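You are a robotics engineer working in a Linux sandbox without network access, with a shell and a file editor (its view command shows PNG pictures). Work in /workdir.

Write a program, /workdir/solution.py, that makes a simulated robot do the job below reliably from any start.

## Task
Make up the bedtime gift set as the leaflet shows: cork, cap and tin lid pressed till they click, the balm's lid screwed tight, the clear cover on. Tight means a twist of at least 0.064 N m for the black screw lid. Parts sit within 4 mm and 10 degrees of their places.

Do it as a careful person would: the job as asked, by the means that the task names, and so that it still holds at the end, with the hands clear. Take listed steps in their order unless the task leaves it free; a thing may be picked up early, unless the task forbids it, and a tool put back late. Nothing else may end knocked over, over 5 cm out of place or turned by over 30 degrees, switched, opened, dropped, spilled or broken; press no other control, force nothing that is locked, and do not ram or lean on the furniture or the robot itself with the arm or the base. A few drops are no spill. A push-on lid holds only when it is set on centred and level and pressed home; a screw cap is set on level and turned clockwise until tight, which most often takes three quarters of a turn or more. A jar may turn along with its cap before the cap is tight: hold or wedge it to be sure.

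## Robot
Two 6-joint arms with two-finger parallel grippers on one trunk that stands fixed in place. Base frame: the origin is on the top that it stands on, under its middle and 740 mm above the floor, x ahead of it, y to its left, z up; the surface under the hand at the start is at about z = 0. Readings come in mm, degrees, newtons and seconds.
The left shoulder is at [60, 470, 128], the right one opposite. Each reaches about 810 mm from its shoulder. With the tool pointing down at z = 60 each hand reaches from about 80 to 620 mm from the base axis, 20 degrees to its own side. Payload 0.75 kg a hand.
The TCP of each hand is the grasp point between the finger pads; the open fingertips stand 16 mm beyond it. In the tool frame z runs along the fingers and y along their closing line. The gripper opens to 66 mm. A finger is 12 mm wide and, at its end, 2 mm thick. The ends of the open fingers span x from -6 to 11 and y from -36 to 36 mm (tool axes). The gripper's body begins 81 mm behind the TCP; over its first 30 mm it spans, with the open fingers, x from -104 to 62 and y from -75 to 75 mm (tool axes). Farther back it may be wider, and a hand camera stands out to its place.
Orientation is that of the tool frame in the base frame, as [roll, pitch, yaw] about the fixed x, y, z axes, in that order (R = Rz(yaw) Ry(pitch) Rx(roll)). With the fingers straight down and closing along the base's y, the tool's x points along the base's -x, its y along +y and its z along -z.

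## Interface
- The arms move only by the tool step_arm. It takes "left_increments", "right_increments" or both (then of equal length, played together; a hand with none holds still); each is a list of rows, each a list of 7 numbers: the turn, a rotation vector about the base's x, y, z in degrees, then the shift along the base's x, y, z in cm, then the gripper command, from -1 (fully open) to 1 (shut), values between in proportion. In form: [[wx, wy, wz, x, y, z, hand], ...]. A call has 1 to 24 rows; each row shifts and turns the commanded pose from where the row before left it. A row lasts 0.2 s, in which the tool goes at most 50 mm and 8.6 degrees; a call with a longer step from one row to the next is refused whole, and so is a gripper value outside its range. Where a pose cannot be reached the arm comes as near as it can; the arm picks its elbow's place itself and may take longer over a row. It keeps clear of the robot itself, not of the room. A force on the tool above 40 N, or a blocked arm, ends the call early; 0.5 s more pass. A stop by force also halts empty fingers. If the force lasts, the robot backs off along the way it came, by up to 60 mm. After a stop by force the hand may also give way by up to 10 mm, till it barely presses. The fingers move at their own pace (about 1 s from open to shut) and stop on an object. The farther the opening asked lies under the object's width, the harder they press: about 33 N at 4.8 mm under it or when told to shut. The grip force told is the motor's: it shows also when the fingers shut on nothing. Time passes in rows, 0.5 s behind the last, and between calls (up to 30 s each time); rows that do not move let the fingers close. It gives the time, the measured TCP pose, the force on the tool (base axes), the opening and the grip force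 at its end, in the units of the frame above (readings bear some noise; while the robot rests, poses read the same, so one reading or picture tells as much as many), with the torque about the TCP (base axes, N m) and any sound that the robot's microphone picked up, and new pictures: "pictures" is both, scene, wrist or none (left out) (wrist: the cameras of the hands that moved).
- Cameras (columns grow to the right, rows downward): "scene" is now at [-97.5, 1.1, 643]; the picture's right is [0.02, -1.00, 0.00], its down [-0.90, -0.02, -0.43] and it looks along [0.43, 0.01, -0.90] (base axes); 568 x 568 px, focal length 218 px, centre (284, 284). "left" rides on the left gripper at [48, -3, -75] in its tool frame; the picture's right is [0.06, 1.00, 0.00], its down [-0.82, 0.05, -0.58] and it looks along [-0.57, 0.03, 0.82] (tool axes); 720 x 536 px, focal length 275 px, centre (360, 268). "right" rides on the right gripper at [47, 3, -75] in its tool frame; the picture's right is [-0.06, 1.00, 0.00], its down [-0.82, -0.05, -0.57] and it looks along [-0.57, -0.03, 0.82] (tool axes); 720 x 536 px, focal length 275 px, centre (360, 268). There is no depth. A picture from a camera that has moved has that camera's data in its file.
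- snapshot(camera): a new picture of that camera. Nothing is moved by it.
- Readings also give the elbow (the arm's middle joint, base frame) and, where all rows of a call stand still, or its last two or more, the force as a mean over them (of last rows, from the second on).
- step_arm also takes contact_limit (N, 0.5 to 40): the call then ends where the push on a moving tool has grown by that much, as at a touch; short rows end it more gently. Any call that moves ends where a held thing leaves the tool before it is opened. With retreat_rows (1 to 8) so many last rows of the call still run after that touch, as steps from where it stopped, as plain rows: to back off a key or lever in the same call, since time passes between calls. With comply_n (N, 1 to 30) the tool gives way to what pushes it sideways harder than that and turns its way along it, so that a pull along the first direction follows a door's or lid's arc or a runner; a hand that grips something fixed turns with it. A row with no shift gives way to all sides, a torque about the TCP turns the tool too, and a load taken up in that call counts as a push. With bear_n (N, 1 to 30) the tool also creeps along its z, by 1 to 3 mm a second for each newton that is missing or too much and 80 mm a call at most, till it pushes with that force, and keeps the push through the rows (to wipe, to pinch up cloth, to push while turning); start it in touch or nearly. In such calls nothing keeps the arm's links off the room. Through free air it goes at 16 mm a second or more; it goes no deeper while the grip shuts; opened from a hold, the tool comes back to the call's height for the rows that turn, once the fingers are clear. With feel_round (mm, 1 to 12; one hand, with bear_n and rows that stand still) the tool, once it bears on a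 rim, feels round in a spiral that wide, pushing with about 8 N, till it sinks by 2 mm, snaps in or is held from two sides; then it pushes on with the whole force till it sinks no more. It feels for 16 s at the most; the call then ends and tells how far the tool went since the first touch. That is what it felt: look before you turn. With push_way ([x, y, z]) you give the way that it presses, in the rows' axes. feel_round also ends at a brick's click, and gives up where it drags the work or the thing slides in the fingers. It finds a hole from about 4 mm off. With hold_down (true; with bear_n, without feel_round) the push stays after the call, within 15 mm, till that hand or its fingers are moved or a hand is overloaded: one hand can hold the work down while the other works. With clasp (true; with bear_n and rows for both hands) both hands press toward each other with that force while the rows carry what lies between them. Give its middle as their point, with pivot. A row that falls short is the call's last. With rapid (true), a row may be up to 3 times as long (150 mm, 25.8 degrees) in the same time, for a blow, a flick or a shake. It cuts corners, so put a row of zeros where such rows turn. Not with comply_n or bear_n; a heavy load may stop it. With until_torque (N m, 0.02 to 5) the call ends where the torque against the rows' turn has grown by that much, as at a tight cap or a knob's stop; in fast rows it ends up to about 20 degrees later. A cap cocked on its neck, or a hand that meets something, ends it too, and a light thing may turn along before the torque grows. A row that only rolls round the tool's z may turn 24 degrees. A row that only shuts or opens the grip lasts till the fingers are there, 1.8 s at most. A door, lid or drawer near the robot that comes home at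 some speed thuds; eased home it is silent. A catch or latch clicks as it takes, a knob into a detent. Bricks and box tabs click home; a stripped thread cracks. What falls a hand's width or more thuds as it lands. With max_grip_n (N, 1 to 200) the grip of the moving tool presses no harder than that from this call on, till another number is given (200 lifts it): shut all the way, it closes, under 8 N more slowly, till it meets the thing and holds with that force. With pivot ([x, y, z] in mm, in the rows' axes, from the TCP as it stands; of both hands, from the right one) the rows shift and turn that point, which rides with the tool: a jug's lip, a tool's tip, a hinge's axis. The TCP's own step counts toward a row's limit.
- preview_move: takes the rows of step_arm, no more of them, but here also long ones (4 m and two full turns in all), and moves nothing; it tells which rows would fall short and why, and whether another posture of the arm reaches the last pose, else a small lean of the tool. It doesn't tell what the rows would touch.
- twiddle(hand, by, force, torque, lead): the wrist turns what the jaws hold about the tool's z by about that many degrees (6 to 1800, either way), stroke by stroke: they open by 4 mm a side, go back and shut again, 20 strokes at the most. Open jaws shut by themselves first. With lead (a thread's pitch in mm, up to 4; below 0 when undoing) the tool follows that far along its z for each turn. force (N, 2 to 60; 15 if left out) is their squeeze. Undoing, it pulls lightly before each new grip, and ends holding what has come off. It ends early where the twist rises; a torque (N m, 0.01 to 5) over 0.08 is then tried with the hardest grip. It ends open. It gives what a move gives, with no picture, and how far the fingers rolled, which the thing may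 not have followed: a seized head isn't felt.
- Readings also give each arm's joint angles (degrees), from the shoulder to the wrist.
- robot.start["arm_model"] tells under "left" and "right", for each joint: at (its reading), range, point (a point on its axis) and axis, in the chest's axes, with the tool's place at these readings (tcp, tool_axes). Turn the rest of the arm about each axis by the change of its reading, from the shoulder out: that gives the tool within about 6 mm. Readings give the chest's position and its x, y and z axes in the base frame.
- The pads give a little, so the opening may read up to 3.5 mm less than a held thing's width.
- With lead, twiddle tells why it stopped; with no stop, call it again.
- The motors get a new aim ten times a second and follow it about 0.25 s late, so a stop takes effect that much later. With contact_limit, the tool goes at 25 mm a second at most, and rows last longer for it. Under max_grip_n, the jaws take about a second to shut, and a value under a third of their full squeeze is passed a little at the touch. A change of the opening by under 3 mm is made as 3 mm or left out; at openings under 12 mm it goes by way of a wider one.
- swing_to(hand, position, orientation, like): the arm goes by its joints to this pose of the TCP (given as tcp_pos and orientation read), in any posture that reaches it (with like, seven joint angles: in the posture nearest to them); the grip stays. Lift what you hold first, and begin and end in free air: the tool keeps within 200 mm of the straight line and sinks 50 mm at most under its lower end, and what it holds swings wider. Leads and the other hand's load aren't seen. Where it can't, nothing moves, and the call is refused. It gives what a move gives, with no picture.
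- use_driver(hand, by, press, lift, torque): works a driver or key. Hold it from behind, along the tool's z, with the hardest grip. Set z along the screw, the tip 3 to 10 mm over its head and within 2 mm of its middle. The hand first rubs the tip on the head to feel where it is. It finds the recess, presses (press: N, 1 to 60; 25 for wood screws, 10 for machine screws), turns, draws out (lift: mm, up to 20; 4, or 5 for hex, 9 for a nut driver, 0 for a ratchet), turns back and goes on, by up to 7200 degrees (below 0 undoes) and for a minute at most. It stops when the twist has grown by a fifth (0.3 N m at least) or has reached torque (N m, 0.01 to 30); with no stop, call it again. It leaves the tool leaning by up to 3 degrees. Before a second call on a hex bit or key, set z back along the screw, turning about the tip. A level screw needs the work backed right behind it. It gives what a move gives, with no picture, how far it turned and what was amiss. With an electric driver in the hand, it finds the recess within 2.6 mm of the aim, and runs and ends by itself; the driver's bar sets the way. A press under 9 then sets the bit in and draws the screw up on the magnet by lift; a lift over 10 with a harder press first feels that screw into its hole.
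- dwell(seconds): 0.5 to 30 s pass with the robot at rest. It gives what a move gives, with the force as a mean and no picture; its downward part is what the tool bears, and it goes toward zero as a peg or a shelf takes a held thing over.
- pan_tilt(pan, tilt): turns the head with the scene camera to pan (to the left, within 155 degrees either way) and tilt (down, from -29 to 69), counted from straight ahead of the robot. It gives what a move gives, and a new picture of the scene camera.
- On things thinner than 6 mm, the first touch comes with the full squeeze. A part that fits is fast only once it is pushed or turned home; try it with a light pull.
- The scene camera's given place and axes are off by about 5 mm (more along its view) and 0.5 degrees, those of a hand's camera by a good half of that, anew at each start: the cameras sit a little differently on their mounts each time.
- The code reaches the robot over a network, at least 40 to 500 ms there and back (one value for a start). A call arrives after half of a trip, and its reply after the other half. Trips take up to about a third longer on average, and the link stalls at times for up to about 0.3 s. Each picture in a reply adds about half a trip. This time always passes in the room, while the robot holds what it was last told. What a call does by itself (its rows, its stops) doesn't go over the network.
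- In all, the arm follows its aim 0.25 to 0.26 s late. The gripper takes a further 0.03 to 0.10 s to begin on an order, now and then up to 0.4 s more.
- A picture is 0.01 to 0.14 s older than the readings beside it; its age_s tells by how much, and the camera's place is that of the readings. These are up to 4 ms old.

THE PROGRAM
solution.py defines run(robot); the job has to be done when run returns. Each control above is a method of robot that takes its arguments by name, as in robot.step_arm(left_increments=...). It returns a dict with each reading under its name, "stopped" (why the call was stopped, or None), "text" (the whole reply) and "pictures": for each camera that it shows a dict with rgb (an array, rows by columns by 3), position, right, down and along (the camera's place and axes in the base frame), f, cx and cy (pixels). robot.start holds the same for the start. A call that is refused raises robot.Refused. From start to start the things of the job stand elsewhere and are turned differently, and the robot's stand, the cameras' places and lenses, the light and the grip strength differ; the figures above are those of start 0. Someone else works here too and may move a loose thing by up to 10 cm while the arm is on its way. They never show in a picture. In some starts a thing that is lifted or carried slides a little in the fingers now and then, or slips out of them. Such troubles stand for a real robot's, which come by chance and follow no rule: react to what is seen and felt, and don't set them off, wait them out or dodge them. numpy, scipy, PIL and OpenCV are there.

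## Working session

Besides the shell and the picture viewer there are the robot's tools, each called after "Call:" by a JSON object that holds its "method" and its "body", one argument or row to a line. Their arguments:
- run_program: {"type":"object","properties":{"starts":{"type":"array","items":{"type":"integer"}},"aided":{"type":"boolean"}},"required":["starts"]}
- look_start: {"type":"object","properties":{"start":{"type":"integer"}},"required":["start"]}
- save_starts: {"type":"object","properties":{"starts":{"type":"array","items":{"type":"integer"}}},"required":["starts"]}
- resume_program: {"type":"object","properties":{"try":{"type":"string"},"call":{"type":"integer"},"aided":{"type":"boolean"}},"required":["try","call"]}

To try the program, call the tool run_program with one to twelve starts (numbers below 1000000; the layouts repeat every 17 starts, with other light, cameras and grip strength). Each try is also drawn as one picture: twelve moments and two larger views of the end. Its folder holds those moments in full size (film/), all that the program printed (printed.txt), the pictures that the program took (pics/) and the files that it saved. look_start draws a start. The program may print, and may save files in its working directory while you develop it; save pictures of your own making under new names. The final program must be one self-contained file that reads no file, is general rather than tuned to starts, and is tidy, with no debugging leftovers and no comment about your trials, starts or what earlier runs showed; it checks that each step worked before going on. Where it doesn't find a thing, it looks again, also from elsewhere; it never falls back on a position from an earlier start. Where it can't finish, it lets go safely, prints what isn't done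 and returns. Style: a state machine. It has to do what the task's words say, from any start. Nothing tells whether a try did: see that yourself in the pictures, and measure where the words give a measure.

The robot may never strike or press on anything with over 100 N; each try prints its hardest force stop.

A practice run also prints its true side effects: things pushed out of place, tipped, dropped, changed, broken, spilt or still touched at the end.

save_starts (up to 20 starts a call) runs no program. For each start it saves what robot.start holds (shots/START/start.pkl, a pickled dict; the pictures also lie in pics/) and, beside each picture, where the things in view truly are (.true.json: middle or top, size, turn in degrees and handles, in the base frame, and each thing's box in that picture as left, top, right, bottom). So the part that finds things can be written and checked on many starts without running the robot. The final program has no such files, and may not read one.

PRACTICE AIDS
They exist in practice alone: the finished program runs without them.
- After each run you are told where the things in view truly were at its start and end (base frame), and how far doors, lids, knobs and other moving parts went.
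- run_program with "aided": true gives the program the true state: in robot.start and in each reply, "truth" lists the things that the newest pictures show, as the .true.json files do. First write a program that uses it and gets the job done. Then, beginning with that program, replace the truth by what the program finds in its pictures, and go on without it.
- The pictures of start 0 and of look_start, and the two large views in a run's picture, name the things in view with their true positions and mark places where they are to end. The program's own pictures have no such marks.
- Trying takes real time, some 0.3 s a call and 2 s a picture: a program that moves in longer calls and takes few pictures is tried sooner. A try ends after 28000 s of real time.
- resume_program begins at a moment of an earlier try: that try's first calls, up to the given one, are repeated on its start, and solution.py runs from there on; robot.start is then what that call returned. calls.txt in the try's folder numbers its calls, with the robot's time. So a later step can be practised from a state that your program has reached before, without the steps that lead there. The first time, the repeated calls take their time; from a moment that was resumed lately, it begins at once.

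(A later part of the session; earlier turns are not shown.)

```bash
cd /workdir && ls && ls src dev tmp | head -150 && cat build.sh && cat src/f_arm.py
```

```text
build.sh
dev
pics
runs
shots
solution.py
src
start0
tmp
dev:
a1.py
a2.py
a3.py
a4.py
an1.py
an10.py
an11.py
an12.py
an13.py
an2.py
an3.py
an4.py
an5.py
an6.py
an7.py
an8.py
an9.py
ba.py
ba_box.py
ba_cover.py
ba_cover2.py
ba_fing.py
ba_fing2.py
ba_foam.py
ba_goods.py
c1.py
c136.py
c137.py
c137b.py
c137c.py
c137d.py
c137e.py
c2.py
cal.py
ck.py
ck2.py
col1.py
col2.py
col3.py
col4.py
col5.py
col6.py
d1.py
d2.py
d3.py
dr.py
ed.py
exp1.py
exp2.py
exp3.py
exp4.py
exp_cock.py
exp_drop.py
exp_drop2.py
exp_drop3.py
f1.py
f2.py
f3.py
f4.py
f5.py
fake.py
final.py
g1.py
j1.py
j10.py
j2.py
j3.py
j4.py
j5.py
j6.py
j7.py
j8.py
j9.py
k1.py
k2.py
k3.py
kin.py
l2.py
ld.py
lg.sh
lib0.py
lib1.py
lib2.py
m1.py
main.py
measure.py
mont.py
mv.py
off.py
ov.py
p10.py
p11.py
p7.py
p8.py
p9.py
plot.py
r1.py
rect.py
rp.py
s1.py
s2.py
s3.py
st1.py
st2.py
st3.py
t1.py
t2.py
t3.py
t4.py
t5.py
tab.py
trace.py

src:
a_geom.py
b_shapes.py
c_belief.py
d_parts.py
e_view.py
f_arm.py
g_world.py
h_plan.py
i_job.py

tmp:
a.png
a103.png
a43.png
a52.png
a64.png
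a70.png
a89.png
a93.png
all.png
b.png
b93.png
c122.py
c131.py
ck.pkl
col
col0.txt
col1.txt
colD.pkl
covercams0.pkl
covercams2.pkl
cur.py
dev_main.py
dev_try.py
el.py
#!/bin/sh
# usage: build.sh [extra files]; concatenates src/*.py (and the extras) into solution.py
cd /workdir; cat src/*.py "$@" > solution.py


# ---------------------------------------------------------------- moving an arm

PLAY = np.radians([0.2, 0.4, 0.29, 0.25, 0.3, 0.22])  # how far friction makes each joint trail
SAG = np.radians([0, 2.9, 1.1, 0, 0, 0])  # how far the arm's weight draws it, per metre of lever
GRIND = 0.57  # the share of that sag by which the weight adds to the play
STIFFNESS = np.array([62, 111, 144, 8, 54, 5.6]) * 1e3  # N mm per radian
SLACK = doubt(0.6, 0.2)  # what the arm's model leaves unexplained
SHOULDER, ELBOW, ROLL, FINE = 1, 2, 5, [0, 3, 4, 5]
WIDEST, HARDEST = 66.0, 200.0


class Trouble(Exception):
    """A step did not work out."""


class Arm:
    def __init__(self, robot, side, belief):
        self.robot, self.side, self.belief = robot, side, belief
        self.chain = Chain(robot.start, side)
        self.base = Shape([Solid(np.vstack([circle(r, z, *self.chain.shoulder[:2], n=16) for z in (0, top)]))
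                           for r, top in ((92, 135), (45, 330))])
        errors = np.radians([1.3, 0.6, 0.6, 2.3, 2.3, 2.3, 0.01, 1.5, 1.5, 2, 2, 0.01])
        self.joints = belief.put(Joints(self.chain), None, np.zeros(12), np.diag(errors ** 2))
        self.hand = belief.put(Body(), self.joints, np.eye(4), SLACK)
        self.fingers = belief.put(Part("fingers", None), self.hand, np.eye(4), doubt(0.4, 0.1))
        self.sounds = ""
        self.read(robot.start)
        mount = inv(self.reading) @ camera_pose(robot.start["pictures"][side])
        self.camera = belief.put(Camera(), self.hand, mount, doubt(2.5, 0.25))
        self.view().balance()
        self.bias, self.way = np.zeros(6), np.zeros(6)
        self.opening, self.grip_limit = WIDEST, HARDEST
        self.load = None
        self.let_drift()

    def read(self, reply):
        self.reply = reply
        self.sounds += " " + str(reply.get("heard") or "")
        turned = Rotation.from_euler("xyz", reply[self.side + "_orientation"], degrees=True)
        self.reading = frame(turned.as_matrix(), reply[self.side + "_tcp_pos"])
        angles = np.radians(reply[self.side + "_joint angles"])[JOINTS]
        exact = self.chain.inverse(self.reading, angles)
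        self.q = angles if exact is None else exact
        self.belief.fade(self.hand, np.exp(-norm(self.q - self.joints.q)), SLACK)
        self.joints.read(self.q)
        self.width = reply[self.side + "_grip_width"]
        self.squeeze = reply[self.side + "_gripper_force"]
        self.fingers.looks = fingers(round(self.width))
        elbow, wrist = reply[self.side + "_elbow"], apply(self.reading, self.chain.wrist)
        hand = np.vstack([oblong(166, 150, z, x=-21) for z in (-81, -120)] + [oblong(20, 80, 16)])
        joints = [self.chain.shoulder, elbow, wrist, apply(self.reading, (0, 0, -100))]
        self.links = Shape([self.base.solids[0], Solid(apply(self.reading, hand))]
                           + [bar(a, b, 45) for a, b in zip(joints, joints[1:])])

    def pose(self):
        return self.hand.pose()

    def solve(self, goal, near=None, margin=4.0):
        """The readings of the joints at which the hand truly has that pose, or None."""
        goal = goal @ inv(self.hand.value)
        if self.chain.stretch(goal) > 0.995:
            return None
        q = self.chain.inverse(goal, self.posture(goal) if near is None else near)
        if q is None:
            return None
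        if near is None:
            q = wrap(q, 2 * np.pi)
        q = q - self.joints.error_at(q)
        low, high = self.chain.limits.T
        return q if np.degrees(np.minimum(q - low, high - q)).min() > margin else None

    def posture(self, goal):
        """Roughly the joint angles for the goal, with the elbow up and the wrist bent down."""
        q = np.radians([0, 20, 70, 0, 80, 0.0])
        x, y, _ = apply(goal, self.chain.wrist) - self.chain.shoulder
        q[0] = np.arctan2(y, x) * np.sign(self.chain.axes[0, 2])
        T, J = self.chain.forward(q)
        q[ROLL] = np.radians(yaw_of(inv(T) @ goal)) * np.sign(J[3:, ROLL] @ T[:3, 2])
        return q

    def rates(self, point):
        """How a point that rides with the hand shifts and turns per radian of each joint."""
        T, J = self.joints.forward()
        return np.vstack([J[:3] + np.cross(J[3:].T, point - T[:3, 3]).T, J[3:]])

    def let_drift(self):
        """The commanded pose is no longer known, except that it is near the measured one."""
        self.command, self.aim, self.adrift = self.reading, self.q, True

    def anchor(self):
        """In free air: makes the commanded pose known again."""
        if self.adrift:
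            self.swing(self.aim)

    def bend(self):
        """In free air: draws in a nearly straight arm, whose elbow might else fold the wrong way."""
        for elbow in (0.8, 1.0, 1.2, 0.6):
            if self.q[ELBOW] < 0.45:
                self.swing(self.q + (elbow - self.q[ELBOW]) * np.array([0, -0.5, 1, 0, -0.5, 0]))

    def swing(self, aim):
        """Goes by the joints to that aim, if the robot finds a way."""
        pose = self.chain.forward(aim)[0]
        orientation = Rotation.from_matrix(pose[:3, :3]).as_euler("xyz", degrees=True)
        with suppress(self.robot.Refused):
            self.read(self.robot.swing_to(hand=self.side, position=pose[:3, 3].tolist(),
                                          orientation=orientation.tolist(),
                                          like=np.degrees(np.insert(aim, 2, 0)).tolist()))
            self.command, self.aim, self.adrift = pose, aim, False
        note("swing", self.side, np.degrees(aim), np.degrees(self.q), self.adrift, self.pose()[:3, 3])  #D

    def play(self, aims, hold=0, look=False):
        """Sends joint aims, one a row."""
        rows, grip = [], 1 - 2 * self.opening / WIDEST
        for aim in aims:
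            pose = self.chain.forward(aim)[0]
            step = gap(pose, self.command)
            count = int(max(norm(step[:3]) / 48, np.degrees(norm(step[3:])) / 8.4)) + 1
            rows += [[*np.degrees(step[3:] / count).tolist(), *(step[:3] / 10 / count).tolist(), grip]] * count
            self.command, self.aim = pose, aim
        rows += [[0, 0, 0, 0, 0, 0, grip]] * hold
        for first in range(0, len(rows), 24):
            pictures = "wrist" if look and first + 24 >= len(rows) else "none"
            self.read(self.robot.step_arm(**{self.side + "_increments": rows[first:first + 24]},
                                          pictures=pictures, max_grip_n=self.grip_limit))
            short = any(key.startswith(self.side + " hand out of reach") for key in self.reply)
            if self.reply["stopped"] or short:
                self.let_drift()
                raise Trouble(f"the {self.side} arm stopped: {self.reply['stopped'] or 'out of reach'}")

    def rest(self, q, way=0):
        """The aim that holds the joints at q: free of friction, or about to slip the given way."""
        sag = SAG * self.joints.levers_at(q)
        return q + sag + self.bias + way * (PLAY + GRIND * np.abs(sag))

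    def lead(self, path):
        """The aims that draw the joints along the path against their friction."""
        aims, turned, last = [], np.zeros(6), self.q.copy()
        for q in path:
            going = np.abs(q - last) > np.radians(0.05)
            way = np.where(going, np.sign(q - last), self.way)
            turned = turned * (way == self.way) + np.abs(q - last) * going
            self.way, last = way, np.where(going, q, last)
            aims.append(self.rest(q, way))
        return aims, turned

    def follow(self, poses, look=False, free=True, shake=0.0):
        """Goes through the poses, one a row. In free air it learns how far the joints trail."""
        path, q = [], self.q
        for pose in poses:
            q = self.solve(pose, q, margin=1.0)
            if q is None:
                raise Trouble(f"the {self.side} arm cannot reach where it has to go")
            path.append(q)
        aims, turned = self.lead(path)
        if shake:
            aims += [aims[-1], *shaken(self.rest(q), shake)]
            turned[FINE], self.way = np.inf, np.zeros(6)
        self.play(aims, 1, look)
        if free:
            self.bias += np.minimum(turned / np.radians(1.5), 0.55) * np.clip(q - self.q, -0.02, 0.02)

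    def line(self, start, goal, pace):
        """Poses on the straight way, at most pace mm apart, that ease in at the goal."""
        way = gap(goal, start)
        count = int(max(norm(way[:3]) / pace, np.degrees(norm(way[3:])) / 5)) + 1
        return [nudge(start, way * share) for share in eased(count)]

    def go(self, goal, pace=20, **options):
        self.follow(self.line(self.pose(), goal, pace), **options)

    def turns_for(self, error):
        """The turns of the joints that take out a small error of the hand."""
        return np.linalg.lstsq(self.joints.forward()[1], error, rcond=1e-5)[0]

    def learn(self, goal):
        """In free air: if the hand has clearly missed its goal, the next moves allow for that."""
        error = gap(goal, self.pose())
        if norm(error[:2]) > 3.5:
            self.bias += 0.5 * self.turns_for(error)

    def correct(self, error):
        """Adds the hand's error to the command, which creeps up on the goal without overshoot."""
        self.play([self.aim + self.turns_for(error)], 1)

    def trim(self, point, error, shake, look=False):
        """Takes out a point's level error and its yaw with the joints that follow small orders."""
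        weights = np.array([10, 10, 0, 60, 60, 1000])
        aim = self.aim.copy()
        aim[FINE] += np.linalg.lstsq(self.rates(point)[:, FINE] * weights[:, None],
                                     error * weights, rcond=None)[0]
        self.play(shaken(aim, shake), 1, look)

    def lag(self, point):
        """How far the point has stayed above where the shoulder was told to bring it."""
        rate = self.rates(point)[2, SHOULDER]
        return (self.rest(self.q, -np.sign(rate)) - self.aim)[SHOULDER] * rate

    def sink(self, point, depth, wiggle=0.0, look=False):
        """Lowers the point by the shoulder alone, which keeps it on a known arc."""
        rate, slack = self.rates(point)[2, SHOULDER], max(0, -self.lag(point))
        aims = np.tile(self.aim, (int(depth / 2) + 2, 1))
        aims[:, SHOULDER] -= (slack + np.linspace(0, depth, len(aims))) / rate
        aims[:-1, ROLL] += np.radians(wiggle) * (-1) ** np.arange(len(aims) - 1)
        self.way[SHOULDER] = -np.sign(rate)
        self.play(aims, 1, look)

    def bear(self, q, point, force):
        """From the joint angles q, at which the point touches, presses straight down."""
        give = -force * self.rates(point)[2] / STIFFNESS
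        aim = self.rest(q, np.tanh(give / PLAY)) + give
        self.play([self.aim + (aim - self.aim) * share for share in (0.33, 0.67, 1)], 1)

    def ease(self, point):
        """Stops the shoulder from pushing the point down."""
        aim = self.aim.copy()
        aim[SHOULDER] = self.rest(self.q)[SHOULDER]
        if self.lag(point) > 3:
            self.play([aim], 1)

    def roll(self, degrees):
        """Turns the hand about its own axis: clockwise, if it points down."""
        self.play([self.aim + self.chain.clockwise * np.radians(degrees) * np.eye(6)[ROLL]], 1)

    def rolled(self):
        """How far the hand is turned clockwise from the middle of its range, in degrees."""
        return self.chain.clockwise * np.degrees(self.q[ROLL])

    def twist(self):
        """The torque against a clockwise turn, with the wrist's friction."""
        return -self.reading[:3, 2] @ self.reply[self.side + "_wrist_torque"]

    def set_fingers(self, opening, limit=HARDEST):
        self.opening, self.grip_limit = float(np.clip(opening, 0, WIDEST)), limit
        self.play([], 3)

    def view(self):
        """A picture from where the hand is now."""
        pictures = self.reply.get("pictures") or {}
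        if self.side not in pictures:
            pictures = self.robot.snapshot(camera=self.side)["pictures"]
        return View(pictures[self.side], self.camera)


def eased(count):
    """Shares of a way in count even steps, of which the last is cut into two."""
    return [k / count for k in range(1, count)] + [1 - 0.3 / count, 1.0]


def shaken(aim, degrees):
    """The aim with a jerk of the hand's roll, which frees the light joints from friction."""
    return [aim, aim + np.radians(degrees) * np.eye(6)[ROLL], aim]
```

```bash
cd /workdir; wc -l src/*.py
```

```text
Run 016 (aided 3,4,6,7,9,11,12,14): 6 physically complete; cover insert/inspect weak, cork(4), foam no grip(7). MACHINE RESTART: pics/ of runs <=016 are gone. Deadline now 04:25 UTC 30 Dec
SCREW truth: thread takes ~545 deg (1.5 turns) then hard stop (0.06 N m/deg), lid centre z=49; the 335 deg 'tight' of run 015 was fingers dragging on the jar.
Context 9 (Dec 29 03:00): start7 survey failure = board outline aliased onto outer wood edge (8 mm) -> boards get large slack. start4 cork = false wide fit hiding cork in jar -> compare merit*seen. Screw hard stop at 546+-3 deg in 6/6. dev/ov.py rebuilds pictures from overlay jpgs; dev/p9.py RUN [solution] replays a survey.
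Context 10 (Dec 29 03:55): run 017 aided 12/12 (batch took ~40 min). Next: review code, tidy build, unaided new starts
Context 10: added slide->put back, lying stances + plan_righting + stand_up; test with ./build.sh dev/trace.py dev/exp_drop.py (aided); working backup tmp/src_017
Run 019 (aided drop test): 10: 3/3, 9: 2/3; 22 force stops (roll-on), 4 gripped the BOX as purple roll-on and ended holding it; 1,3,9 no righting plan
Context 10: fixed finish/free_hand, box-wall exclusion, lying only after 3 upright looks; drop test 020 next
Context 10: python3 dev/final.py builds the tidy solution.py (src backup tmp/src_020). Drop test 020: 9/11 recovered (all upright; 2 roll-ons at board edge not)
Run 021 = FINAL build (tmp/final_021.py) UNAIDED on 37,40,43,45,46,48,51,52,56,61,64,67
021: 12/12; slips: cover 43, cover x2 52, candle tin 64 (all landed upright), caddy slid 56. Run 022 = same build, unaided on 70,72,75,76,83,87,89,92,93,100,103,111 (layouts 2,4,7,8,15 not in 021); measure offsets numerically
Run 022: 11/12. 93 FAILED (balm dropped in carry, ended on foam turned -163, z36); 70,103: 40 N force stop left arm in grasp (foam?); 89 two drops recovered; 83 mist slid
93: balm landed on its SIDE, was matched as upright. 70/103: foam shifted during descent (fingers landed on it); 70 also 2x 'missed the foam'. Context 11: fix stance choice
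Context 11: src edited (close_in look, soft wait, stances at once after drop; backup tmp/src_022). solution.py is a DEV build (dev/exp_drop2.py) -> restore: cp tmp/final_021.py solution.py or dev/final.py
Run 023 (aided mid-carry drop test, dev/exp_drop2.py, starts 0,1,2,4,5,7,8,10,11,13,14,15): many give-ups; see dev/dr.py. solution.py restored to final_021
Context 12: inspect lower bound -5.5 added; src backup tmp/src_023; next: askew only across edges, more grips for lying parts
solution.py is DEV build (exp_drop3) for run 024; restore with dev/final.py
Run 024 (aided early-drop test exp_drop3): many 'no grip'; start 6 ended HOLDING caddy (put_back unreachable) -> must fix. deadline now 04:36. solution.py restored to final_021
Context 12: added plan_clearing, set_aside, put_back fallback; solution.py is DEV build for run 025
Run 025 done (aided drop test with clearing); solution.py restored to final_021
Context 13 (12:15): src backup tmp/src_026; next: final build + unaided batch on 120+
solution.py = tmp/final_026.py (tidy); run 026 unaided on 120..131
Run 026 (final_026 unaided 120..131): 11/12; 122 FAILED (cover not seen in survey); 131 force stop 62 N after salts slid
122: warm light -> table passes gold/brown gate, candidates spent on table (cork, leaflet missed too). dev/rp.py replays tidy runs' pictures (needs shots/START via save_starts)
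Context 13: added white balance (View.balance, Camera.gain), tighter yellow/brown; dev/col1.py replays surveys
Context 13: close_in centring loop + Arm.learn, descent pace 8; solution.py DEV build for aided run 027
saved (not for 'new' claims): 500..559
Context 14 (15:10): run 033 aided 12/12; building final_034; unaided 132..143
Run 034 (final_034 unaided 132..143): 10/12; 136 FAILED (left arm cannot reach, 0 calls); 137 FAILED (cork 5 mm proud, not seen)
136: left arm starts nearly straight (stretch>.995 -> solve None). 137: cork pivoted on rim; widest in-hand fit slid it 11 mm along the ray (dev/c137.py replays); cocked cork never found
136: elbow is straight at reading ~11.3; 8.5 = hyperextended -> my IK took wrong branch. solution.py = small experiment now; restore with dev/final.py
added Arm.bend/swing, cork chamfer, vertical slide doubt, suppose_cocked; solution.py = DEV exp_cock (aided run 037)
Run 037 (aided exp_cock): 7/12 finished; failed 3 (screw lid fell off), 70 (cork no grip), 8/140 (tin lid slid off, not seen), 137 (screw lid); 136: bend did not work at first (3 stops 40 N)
   100 src/a_geom.py
   139 src/b_shapes.py
   167 src/c_belief.py
   139 src/d_parts.py
   231 src/e_view.py
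   254 src/f_arm.py
   277 src/g_world.py
   238 src/h_plan.py
   580 src/i_job.py
  2125 total
```

```bash
cd /workdir && cat src/i_job.py
```

```text
# ---------------------------------------------------------------- the job

ATTEMPTS = 7  # troubles that one part may bring before the job is given up
TIGHT = 0.2  # N m beyond the wrist's friction: three times the twist that is asked for
THREAD = 480  # degrees that the screw lid runs freely at the least
TIP = (2.5, 0, 17.06)  # the end of the shut fingers, in the tool frame


class Job:
    """A state machine: each state does one thing, checks it, and names the next state."""

    def __init__(self, robot):
        self.robot = robot
        self.world = World(robot)
        self.to_do = list(FITS)
        self.arm = self.world.arms["left"]
        self.part = self.fit = self.plan = self.home = None
        self.shunned, self.troubles, self.detours, self.fast = [], 0, 0, False
        self.turned, self.twists = 0, [0.05, 0.05]

    def run(self):
        state = "survey"
        while state:
            trace_state(self, state)  #D
            try:
                state = getattr(self, state)()
            except (Trouble, self.robot.Refused, np.linalg.LinAlgError) as trouble:
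                print(f"{state}: {trouble}")
                note("TROUBLE", state, trouble)  #D
                self.troubles += 1
                state = self.after_trouble()
        print("Not done: " + ", ".join(self.to_do) if self.to_do else "The gift set is made up.")

    def after_trouble(self):
        if self.troubles < ATTEMPTS:
            return "recover"
        return "finish" if self.troubles < ATTEMPTS + 5 else None

    # ------------------------------------------------------------ states

    def survey(self):
        """Finds the boards, the box and every part, and with them the errors of the arms."""
        world = self.world
        for arm in world.arms.values():
            world.fit(arm.view(), arm.fingers, least=0.7)
        self.glance(self.robot.start, "box", *BOARDS)
        for arm in world.arms.values():
            world.scan(arm.view(), seek=False)
        for arm in world.arms.values():
            arm.bend()
            self.park(arm)
        for tilt in (60, 45):
            if not world.parts["leaflet"].trust:
                self.glance(self.robot.pan_tilt(pan=0, tilt=tilt), "leaflet", "box", *BOARDS)
        box = world.parts["box"]
        for board in [world.parts[name] for name in reversed(BOARDS) if world.parts[name].trust]:
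            arm = self.nearest_idle(board.pose()[:2, 3])
            for spot in around(board, 55):
                self.look_over(arm, spot, 300)
            self.find(box)
            self.look_over(arm, box.pose()[:2, 3], 170)
        for name in FITS:
            self.find(world.parts[name])
        return "choose"

    def choose(self):
        """Takes up the leaflet's next step."""
        if not self.to_do:
            return "finish"
        self.part, self.fit = self.world.parts[self.to_do[0]], FITS[self.to_do[0]]
        self.plan, self.shunned, self.fast = None, [], False
        self.troubles = self.detours = self.turned = 0
        return "approach"

    def approach(self):
        """Hovers over the part, and makes sure that it and its neighbours are where they were."""
        world = self.world
        for _ in range(4):
            self.find(world.parts["box"])
            self.plan = self.choose_grip(world.parts[self.to_do[0]])
            arm, part = self.arm, self.part = self.plan.arm, self.plan.part
            self.fit = FITS[part.name]
            self.take_turn(arm)
            arm.opening = self.plan.opening
            expected, stance = part.pose(), part.shape
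            self.travel(arm, raised(expected @ self.plan.hold, self.clearing() + 20))
            there = part in world.scan(arm.view()) and part.shape is stance
            strayed = motion(part.pose(), expected)
            free = world.terrain(part).room(apply(part.pose() @ self.plan.hold, hand_points(arm.opening)))
            if there and free and norm(strayed[:3]) < 15 and norm(strayed[3:]) < 0.2:
                return "grasp"
        raise Trouble(f"the {part.name} is not where it seems to be")

    def grasp(self):
        """Shuts the fingers on the part, lifts it a little and sees how it is held."""
        world, arm, part, fit, plan = self.world, self.arm, self.part, self.fit, self.plan
        self.close_in()
        self.reach_round()
        self.home, middle = part.pose(), shift(*plan.point)
        planned = inv(plan.hold) @ middle
        astray = gap(inv(arm.pose()) @ self.home @ middle, planned) * (1, 0, 1, 0, 1, 0)
        arm.set_fingers(0, fit.force)
        if fit.soft and not self.gripping():  # a gentle grip shuts slowly
            arm.play([], 24)
        note("closed", arm.width, "of", plan.width, "force", arm.squeeze)  #D
        if not self.gripping():
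            raise Trouble(f"the fingers have missed the {part.name}")
        world.belief.put(part, arm.hand, nudge(planned, astray) @ inv(middle), doubt(0, 0))
        world.belief.loosen(part, self.in_fingers(0.9, 2.5 if self.large() else 0.4))
        arm.load, arm.sounds, self.turned = part, "", 0
        arm.go(raised(arm.pose(), 25), 8, look=True)
        self.check_load(arm.view())
        note("in hand vs plan", deg6(motion(inv(part.value), plan.hold)), "width", arm.width)  #D
        if norm(motion(part.value @ middle, planned)[:3]) > 9 and self.troubles < 3:
            print(f"The {part.name} has slid in the fingers; it is taken anew.")
            self.troubles += 1
            self.put_back()
            return "approach"
        return "carry" if plan.spot is None else "set_aside"

    def set_aside(self):
        """Moves a part out of the way; one that had fallen over is set on its foot, or laid ready for that."""
        part = self.part
        if self.plan.stood:
            self.world.belief.put(part, self.arm.hand, part.value @ part.shape.lying, doubt(1, 1))
            part.shape = part.looks = SHAPES[part.name]
        self.home = self.plan.spot
        self.put_back()
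        self.detours += 1
        return "approach" if self.detours < 2 * ATTEMPTS else "finish"

    def carry(self):
        """Brings the part over its place, and makes sure that the box is where it was."""
        arm, box = self.arm, self.world.parts["box"]
        for _ in range(3):
            self.find(box)
            self.take_turn(arm)
            self.travel(arm, within_reach(arm, self.hand_for(self.fit.entry + 32)))
            view = arm.view()
            self.check_load(view)
            if self.check_host(view, on_plane(5, 2.5)):
                return "insert"
            box.trust = 0.0
        raise Trouble("the box is not where it seems to be")

    def insert(self):
        """Lowers the part into its place; where it catches, lifts it and aims anew."""
        arm, entry = self.arm, self.fit.entry
        for _ in range(5):
            self.line_up()
            self.lower(2 if self.fit.closure else entry - 3)
            for beyond in () if self.fit.closure else (3, 8):
                height = self.height()
                if 1.2 < height < entry - 3:
                    heights = np.linspace(height, -beyond, 2 + int(height / 2.5))[1:]
                    arm.follow([self.hand_for(h) for h in heights], look=True, free=False)
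                    note("down", deg6(self.offset()), arm.reply[arm.side + "_force"])  #D
            view = arm.view()
            self.check_load(view)
            self.check_host(view, on_plane(2, 1))
            note("seen", deg6(self.offset()), "entry", entry, self.robot.told(self.part.name))  #D
            if self.seated(6):
                return "screw" if self.fit.closure == "screw" else "release"
        raise Trouble(f"the {self.part.name} does not go into its place")

    def screw(self):
        """Turns the lid clockwise till the twist has risen or the wrist can turn no farther."""
        arm, stiff = self.arm, 0
        while not self.fast and arm.rolled() < 155:
            step = min(4 if stiff else 8 if self.turned >= THREAD else 24, 160 - arm.rolled())
            arm.roll(step)
            if not self.gripping():
                raise Trouble("the fingers have lost the screw lid")
            self.turned += step
            self.twists.append(arm.twist())
            friction = np.median(self.twists)
            stiff = stiff + 1 if arm.twist() > friction + TIGHT / 2 else 0
            note("SCREW", self.turned, "T", arm.twist(), "fr", friction, "Fz", arm.reply[arm.side + "_force"][2], "w", arm.width, self.robot.told("screw lid"), (self.robot.told("balm jar") or [0, 0])[1], (self.robot.told("box") or [0, 0])[1])  #D
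            if arm.twist() > friction + TIGHT:
                arm.play([], 3)
                self.fast = arm.twist() > friction + 0.75 * TIGHT
                note("SCREW held", arm.twist())  #D
            if stiff == 6:  # the box may be turning along
                arm.sink(self.part.pose()[:3, 3], 14)
        if self.fast and self.turned < 120:
            arm.roll(-self.turned - 15)
            self.fast, self.turned = False, 0
            raise Trouble("the screw lid is cocked on its neck")
        arm.bear(arm.q, self.part.pose()[:3, 3], 0)
        return "release"

    def regrip(self):
        """Takes hold of the screw lid anew, with the wrist turned back."""
        arm, part, plan = self.arm, self.part, self.plan
        if self.turned > 900:
            self.troubles = ATTEMPTS
            raise Trouble("the screw lid does not get tight")
        back = yaw_of(arm.pose()) + arm.rolled() + 110 - yaw_of(part.pose() @ plan.hold)
        plan.hold, arm.opening = turn("z", back) @ plan.hold, plan.opening
        self.travel(arm, raised(part.pose() @ plan.hold, self.clearing()))
        view = arm.view()
        self.check_host(view, on_plane(3, 1.5))
        self.world.fit(view, part)
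        self.close_in()
        self.reach_round()
        arm.set_fingers(0)
        note("closed", arm.width, "force", arm.squeeze, "rolled", arm.rolled())  #D
        if not self.gripping() or arm.width > plan.width + 0.5:
            raise Trouble("the fingers have missed the screw lid")
        arm.sink(part.pose()[:3, 3], 4)
        return "screw"

    def release(self):
        """Opens the fingers, with the part in its place."""
        self.let_go()
        self.suppose_seated()
        jolt = on_plane(3, 2.5) if self.large() else on_plane(1, 0.5)
        self.world.belief.loosen(self.world.parts["box"], jolt)
        return "inspect"

    def inspect(self):
        """Makes sure that the part sits in its place; if it seems not to, looks from other sides too."""
        world, arm, part, box = self.world, self.arm, self.part, self.world.parts["box"]
        if self.fit.closure == "press":
            self.fast = "snap" in arm.sounds
        for aside in (0, 40, -40):
            self.find(box)
            self.take_turn(arm)
            self.suppose_seated()
            x, y, top = apply(part.pose(), (0, 0, part.shape.height))
            over = within_reach(arm, raised(part.pose() @ self.plan.hold, self.clearing()))
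            self.travel(arm, overlook(arm, (x, y + aside), top + 55) if aside else over)
            view = arm.view()
            box.trust *= self.check_host(view, on_plane(3, 1.5), least=0.35 if part.name == "cover" else 0.5)
            if box.trust and self.fit.closure and not (self.fast or self.turned):
                world.suppose_cocked(view, part)
            there = box.trust and world.fit(view, part, doubt((3, 3, 9), (6, 7, 3 * bool(part.shape.period))))
            there = there and self.height() > -5.5  # any lower, it is the rim of the empty hole
            note("RESULT", part.name, there, deg6(self.offset()), self.robot.told(part.name), "box", self.robot.told("box"))  #D
            if there and self.seated():
                if self.fit.closure and not self.fast:
                    return "press" if self.fit.closure == "press" else "regrip"
                self.to_do.pop(0)
                return "choose"
        world.belief.hand_over(part, None)
        part.trust *= bool(there)
        raise Trouble(f"the {part.name} does not sit in its place")

    def press(self):
        """Presses a lid home with the ends of the shut fingers."""
        world, arm, part = self.world, self.arm, self.part
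        facing = frame(arm.pose()[:3, :3]) @ shift(*-np.array(TIP))

        def top():
            return apply(part.pose(), (0, 0, part.shape.height))

        def over():
            return apply(arm.pose(), TIP) - top()

        arm.set_fingers(0)
        arm.go(shift(*top() + (0, 0, 7)) @ facing, 8, shake=3)
        for _ in range(4):
            error = gap(shift(*top() + (0, 0, 5)) @ facing, arm.pose())
            note("tip err", deg6(error))  #D
            if norm(error[:2]) < 1.5:
                break
            arm.correct(error)
        for _ in range(3):
            if arm.lag(top()) < 2.5:
                arm.sink(top(), max(0, over()[2]) + 3)
        touching = arm.q
        note("touch", over(), arm.lag(top()), arm.reply[arm.side + "_force"])  #D
        with suppress(Trouble):  # a stop by force ends the push
            for force in (3, 5.5, 8, 10, 12, 14, 16, 19):
                if "snap" not in arm.sounds:
                    touching = touching - 0.7 * arm.turns_for(np.r_[over()[:2], 0, 0, 0, 0])
                    arm.bear(touching, top(), force)
                    note("press", force, over(), arm.reply[arm.side + "_force"], self.robot.told(part.name))  #D
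        arm.bear(touching, top(), 0)
        world.belief.loosen(part, doubt((0.5, 0.5, 2), (1, 1, 0)))
        world.belief.loosen(world.parts["box"], on_plane(1, 0.5))
        arm.go(raised(arm.pose(), 15), 8)
        arm.opening = self.plan.opening
        if "snap" not in arm.sounds:
            raise Trouble(f"the {part.name} has not clicked")
        return "inspect"

    def recover(self):
        """Goes on from whatever a failed step has left in the hand."""
        world, arm, part = self.world, self.arm, self.part
        if not part:
            return "survey"
        arm.play([], 1)
        if arm.load and self.turned:
            return "release"
        if arm.load and not self.gripping():
            part.may_have_fallen()
            if self.plan.spot is None and norm(self.offset()[:2]) < 25:
                return "release"
            world.stand(part, upright(*part.pose()[:2, 3], 0))
            part.trust, part.looks, arm.load = 0.0, part.shape, None
        if arm.load and self.troubles % 2 and self.plan.spot is None:
            return "carry"
        self.free_hand()
        if part.parent:
            return "inspect"
        self.shunned += [self.plan] if self.plan else []
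        return "approach"

    def finish(self):
        """Takes the empty hands clear of the work."""
        self.free_hand()
        for arm in self.world.arms.values():
            self.park(arm)
        return None

    # ------------------------------------------------------------ looking

    def glance(self, reply, *names):
        """Seeks large things in a picture of the scene camera."""
        world = self.world
        view = world.scene(reply)
        for part in [world.parts[name] for name in names if not world.parts[name].trust]:
            world.search(view, [part])
            if part.trust:
                world.belief.loosen(part, on_plane(3, 1.5))
                part.trust = FOUND

    def nearest_idle(self, spot):
        idle = [arm for arm in self.world.arms.values() if not arm.load]
        return min(idle, key=lambda arm: norm(arm.chain.shoulder[:2] - spot))

    def look_over(self, arm, spot, height):
        self.take_turn(arm)
        arm.opening = WIDEST
        self.travel(arm, overlook(arm, spot, height))
        view = arm.view()
        self.world.fit(view, arm.fingers, least=0.7)
        self.world.scan(view)

    def find(self, part):
        """Looks from ever farther afield until the part shows."""
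        last = around(part, 0) + around(part, 70) if part.value is not None else []
        places = [spot for other in self.world.present() if other.name in FLATS for spot in around(other, 80)]
        table = [np.array((x, y)) for y in (450, 150, -150, -450) for x in (200, 400)]
        for looks, spot in enumerate(last + last + places + table):
            if part.trust:
                return
            if last and looks == len(last):
                part.may_have_fallen()
            self.look_over(self.nearest_idle(spot), spot, 240)
        if not part.trust:
            self.troubles += 3
            raise Trouble(f"the {part.name} is not to be seen")

    def check_host(self, view, wider, least=0.45):
        """Updates the box and what bears the part in it; tells whether the box is there."""
        world, host = self.world, self.world.parts[self.fit.host]
        there = world.fit(view, world.parts["box"], wider, least=least, slack=0.3 if host.parent else 0.1)
        foam = world.parts["foam"]
        if foam.parent and foam is not self.part:
            world.belief.loosen(foam, on_plane(0.3, 0.15))
            there = world.fit(view, foam, least=0.6) or there
        if host.name not in FLATS:
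            world.belief.loosen(host, on_plane(0.3, 0.15 * bool(host.shape.period)))
            world.fit(view, host)
        return there is not False

    def check_part(self):
        """Updates where the part stands under the open fingers."""
        part = self.part
        if self.world.fit(self.arm.view(), part, on_plane(3, 3), least=0.36) is False:
            part.trust *= bool(part.parent)
            raise Trouble(f"the {part.name} is not between the fingers")

    def check_load(self, view):
        """Updates where the part sits in the fingers."""
        world, part = self.world, self.part
        if not self.gripping():
            raise Trouble(f"the {part.name} has slipped out")
        if self.fit.soft:
            if self.large():
                world.belief.loosen(part, self.in_fingers(2.5, 4))
            across = shift(*self.fit.point) @ turn("z", 0 if self.large() else yaw_of(self.plan.hold))
            world.fit_squash(view, part, across, self.arm.width / self.plan.width)
        world.belief.loosen(part, self.in_fingers(0.15, 0.2 if self.large() else 0.03))
        sunk = doubt((0, 0, 3.2), 0)  # its weight, or what it meets, moves it up or down
        world.fit(view, part, self.in_fingers(1.5, 4 * self.large()) + sunk, self.in_fingers(2, 14) + 6 * sunk)

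    # ------------------------------------------------------------ moving

    def travel(self, arm, goal, look=True):
        arm.follow(route(self.world, arm, goal), look)
        arm.anchor()

    def parking(self, arm):
        x, y, _ = arm.chain.shoulder
        return overlook(arm, (x + 270, y - 70 * np.sign(y)), 260)

    def park(self, arm):
        if norm(arm.pose()[:3, 3] - self.parking(arm)[:3, 3]) > 40 or arm.adrift:
            self.travel(arm, self.parking(arm), look=False)

    def take_turn(self, arm):
        """Gets the other arm out of this one's way."""
        for other in self.world.arms.values():
            if other is not arm:
                self.park(other)

    def choose_grip(self, part):
        """A plan for the part; if a closer look shows no room for the hand either, for a neighbour."""
        for last_look in (False, True):
            self.find(part)
            where = part.pose()[:3, 3]
            arms = sorted(self.world.arms.values(), key=lambda a: norm(a.chain.shoulder - where))
            planners = [plan_transfer if part.shape.lying is None else plan_righting] + [plan_clearing] * last_look
            for planner, arm in product(planners, arms):
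                plan = planner(self.world, arm, part, self.shunned)
                if plan:
                    return plan
            self.look_over(arms[0], where[:2], 170)
        raise Trouble(f"no grip on the {part.name} leaves room for the hand")

    def close_in(self):
        """Centres the open fingers just over the part."""
        arm, part = self.arm, self.part
        for _ in range(5):
            goal = raised(part.pose() @ self.plan.hold, self.clearing() - 14)
            arm.go(goal, 12, look=True)
            arm.learn(goal)
            self.check_part()
            note("close in", deg6(gap(goal, arm.pose())), "now", gap(part.pose() @ self.plan.hold, arm.pose())[:2])  #D
            if norm(gap(part.pose() @ self.plan.hold, arm.pose())[:2]) < 3.5:
                return
        raise Trouble(f"the fingers do not get over the {part.name}")

    def reach_round(self):
        """Lowers the open fingers round the part."""
        arm, part, hold = self.arm, self.part, self.plan.hold
        arm.go(raised(part.pose() @ hold, 0.5), 8, look=True)
        self.check_part()
        for left in range(4, -1, -1):
            error = gap(part.pose() @ hold, arm.pose())
            miss = norm(error[:3] * (1, 1, 1 if self.fit.closure else 0.5))
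            note("grip err", deg6(error), arm.reply[arm.side + "_force"])  #D
            if miss < 1.7 or not left:
                break
            if miss > 9 or (left < 3 and miss > 4):
                raise Trouble(f"the fingers do not get round the {part.name}")
            arm.correct(0.75 * error)

    def line_up(self):
        """Brings the part just over its place, so that the shoulder's arc leads into it."""
        arm, part, entry = self.arm, self.part, self.fit.entry
        watched = self.large() and not self.fit.soft
        allowed = 2.2 if len(self.fit.way) > 1 else 0.85
        if self.height() > entry + 20:
            arm.go(self.hand_for(entry + 14), 7)
        elif self.height() < entry + 8:
            arm.go(raised(arm.pose(), entry + 12 - self.height()), 7)
        arm.go(self.hand_for(entry + 4.5), 4, look=True, shake=self.shake())
        for attempt in range(7):
            if attempt < 2 or watched:
                view = arm.view()
                self.check_load(view)
                self.check_host(view, on_plane(2, 1))
            error, point = gap(self.target(entry), part.pose()), part.pose()[:3, 3]
            over, arc = -error[2], arm.rates(point)[:3, SHOULDER]
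            error[:2] += over * arc[:2] / arc[2]
            error[5] *= bool(part.shape.period)
            note("hover", deg6(error), "over", over)  #D
            astray = norm(error[:2]) + abs(error[5]) * part.shape.radius * 0.7
            if not 1.0 < over < 9 or astray > 3.3 + allowed:
                arm.go(self.hand_for(entry + 11), 4)
                arm.go(self.hand_for(entry + 4.5), 4, look=attempt < 1 or watched, shake=self.shake())
            elif astray > allowed:
                arm.trim(point, error, self.shake(), look=attempt < 1 or watched)
            else:
                return

    def lower(self, height):
        """Sinks the part to that height over its place, and wiggles it where something bears it."""
        arm = self.arm
        for _ in range(5):
            point = self.part.pose()[:3, 3]
            left, lag = self.height() - height, max(0, arm.lag(point))
            if left < 0 or lag > 9:
                return
            arm.sink(point, min(left + 2.5 + lag / 2, 13 - lag), self.shake() * (lag > 3.5))
            note("sunk", left, "lag", lag, arm.lag(point), deg6(self.offset()), arm.reply[arm.side + "_force"])  #D

    def let_go(self):
        arm, part = self.arm, self.part
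        arm.ease(part.pose()[:3, 3])
        self.world.belief.hand_over(part, None)
        part.looks, arm.load = part.shape, None
        arm.set_fingers(self.plan.width + 9)

    def suppose_seated(self):
        part, fit = self.part, self.fit
        self.world.belief.put(part, self.world.parts[fit.host], fit.place @ turn("z", self.plan.spin),
                              doubt((0.6, 0.6, 0.8 + bool(fit.closure)), (1, 1, 1.5 * bool(part.shape.period))))

    def put_back(self):
        """Sets the part down at its home, or straight down if the arm cannot get there."""
        arm, part = self.arm, self.part
        away = gap(part.pose(), self.home)
        try:
            if norm(away[:2]) > 10 or norm(away[3:]) > 0.3:
                self.travel(arm, raised(self.home, 12) @ inv(part.value), look=False)
        except Trouble:
            if not self.gripping():
                raise
            under = apply(part.pose(), underside(part.shape))
            self.home, part.trust = raised(part.pose(), -self.world.terrain(part).headroom(under, 2)), 0.0
        with suppress(Trouble):  # it may touch down early
            arm.go(raised(self.home, -2) @ inv(part.value), 4, free=False)
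        self.let_go()
        self.world.belief.put(part, None, self.home, doubt((3, 3, 0.5), (0.3, 0.3, 3)))
        arm.go(raised(arm.pose(), 35), 12)

    def free_hand(self):
        """Lets go of whatever the fingers hold, where it is safe."""
        if self.arm.load and self.turned:
            self.let_go()
        elif self.arm.load:
            self.put_back()
        elif self.plan:
            self.arm.set_fingers(max(self.arm.width, self.plan.opening))

    # ------------------------------------------------------------ measures

    def seat(self):
        return self.world.parts[self.fit.host].pose() @ self.fit.place @ turn("z", self.plan.spin)

    def target(self, height):
        """The part's pose when it is so high over its place."""
        return raised(self.seat() @ self.fit.sidestep(height), height)

    def hand_for(self, height):
        return self.target(height) @ inv(self.part.value)

    def offset(self):
        return gap(self.part.pose(), self.seat())

    def height(self):
        return self.offset()[2]

    def seated(self, leeway=0.0):
        """Whether the part is in its place; a lid that is not yet fast may stand proud."""
        offset = self.offset()
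        proud = self.fit.entry - 2.5 if self.fit.closure and not self.fast else 3.0
        slant = 2 + leeway / 2 if self.large() else 8
        return norm(offset[:2]) < 3.5 + leeway and offset[2] < proud and np.degrees(norm(offset[3:5])) < slant

    def clearing(self):
        """How far the hand has to rise from its hold to be well clear of the part."""
        return self.part.shape.height - self.plan.point[2] + 32

    def large(self):
        return self.part.shape.radius > 50

    def shake(self):
        return 1.5 if self.large() else 3.0

    def gripping(self):
        arm, width = self.arm, self.plan.width
        return arm.squeeze > 3.5 and (4 if self.fit.soft else width - 6) < arm.width < width + 5

    def in_fingers(self, mm, degrees):
        """The doubt of the held part's pose, if it may have slid and turned so much in the fingers."""
        A = adjoint(inv(self.part.value) @ shift(PAD, 0, self.fit.depth))
        return A @ doubt((mm, 0.6 * mm, mm), (0.6 * degrees, degrees, 0.6 * degrees)) @ A.T


def around(part, apart):
    """The part's middle, or two spots so far before and behind it."""
    return [part.pose()[:2, 3] + (x, 0) for x in sorted({-apart, apart})]
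```

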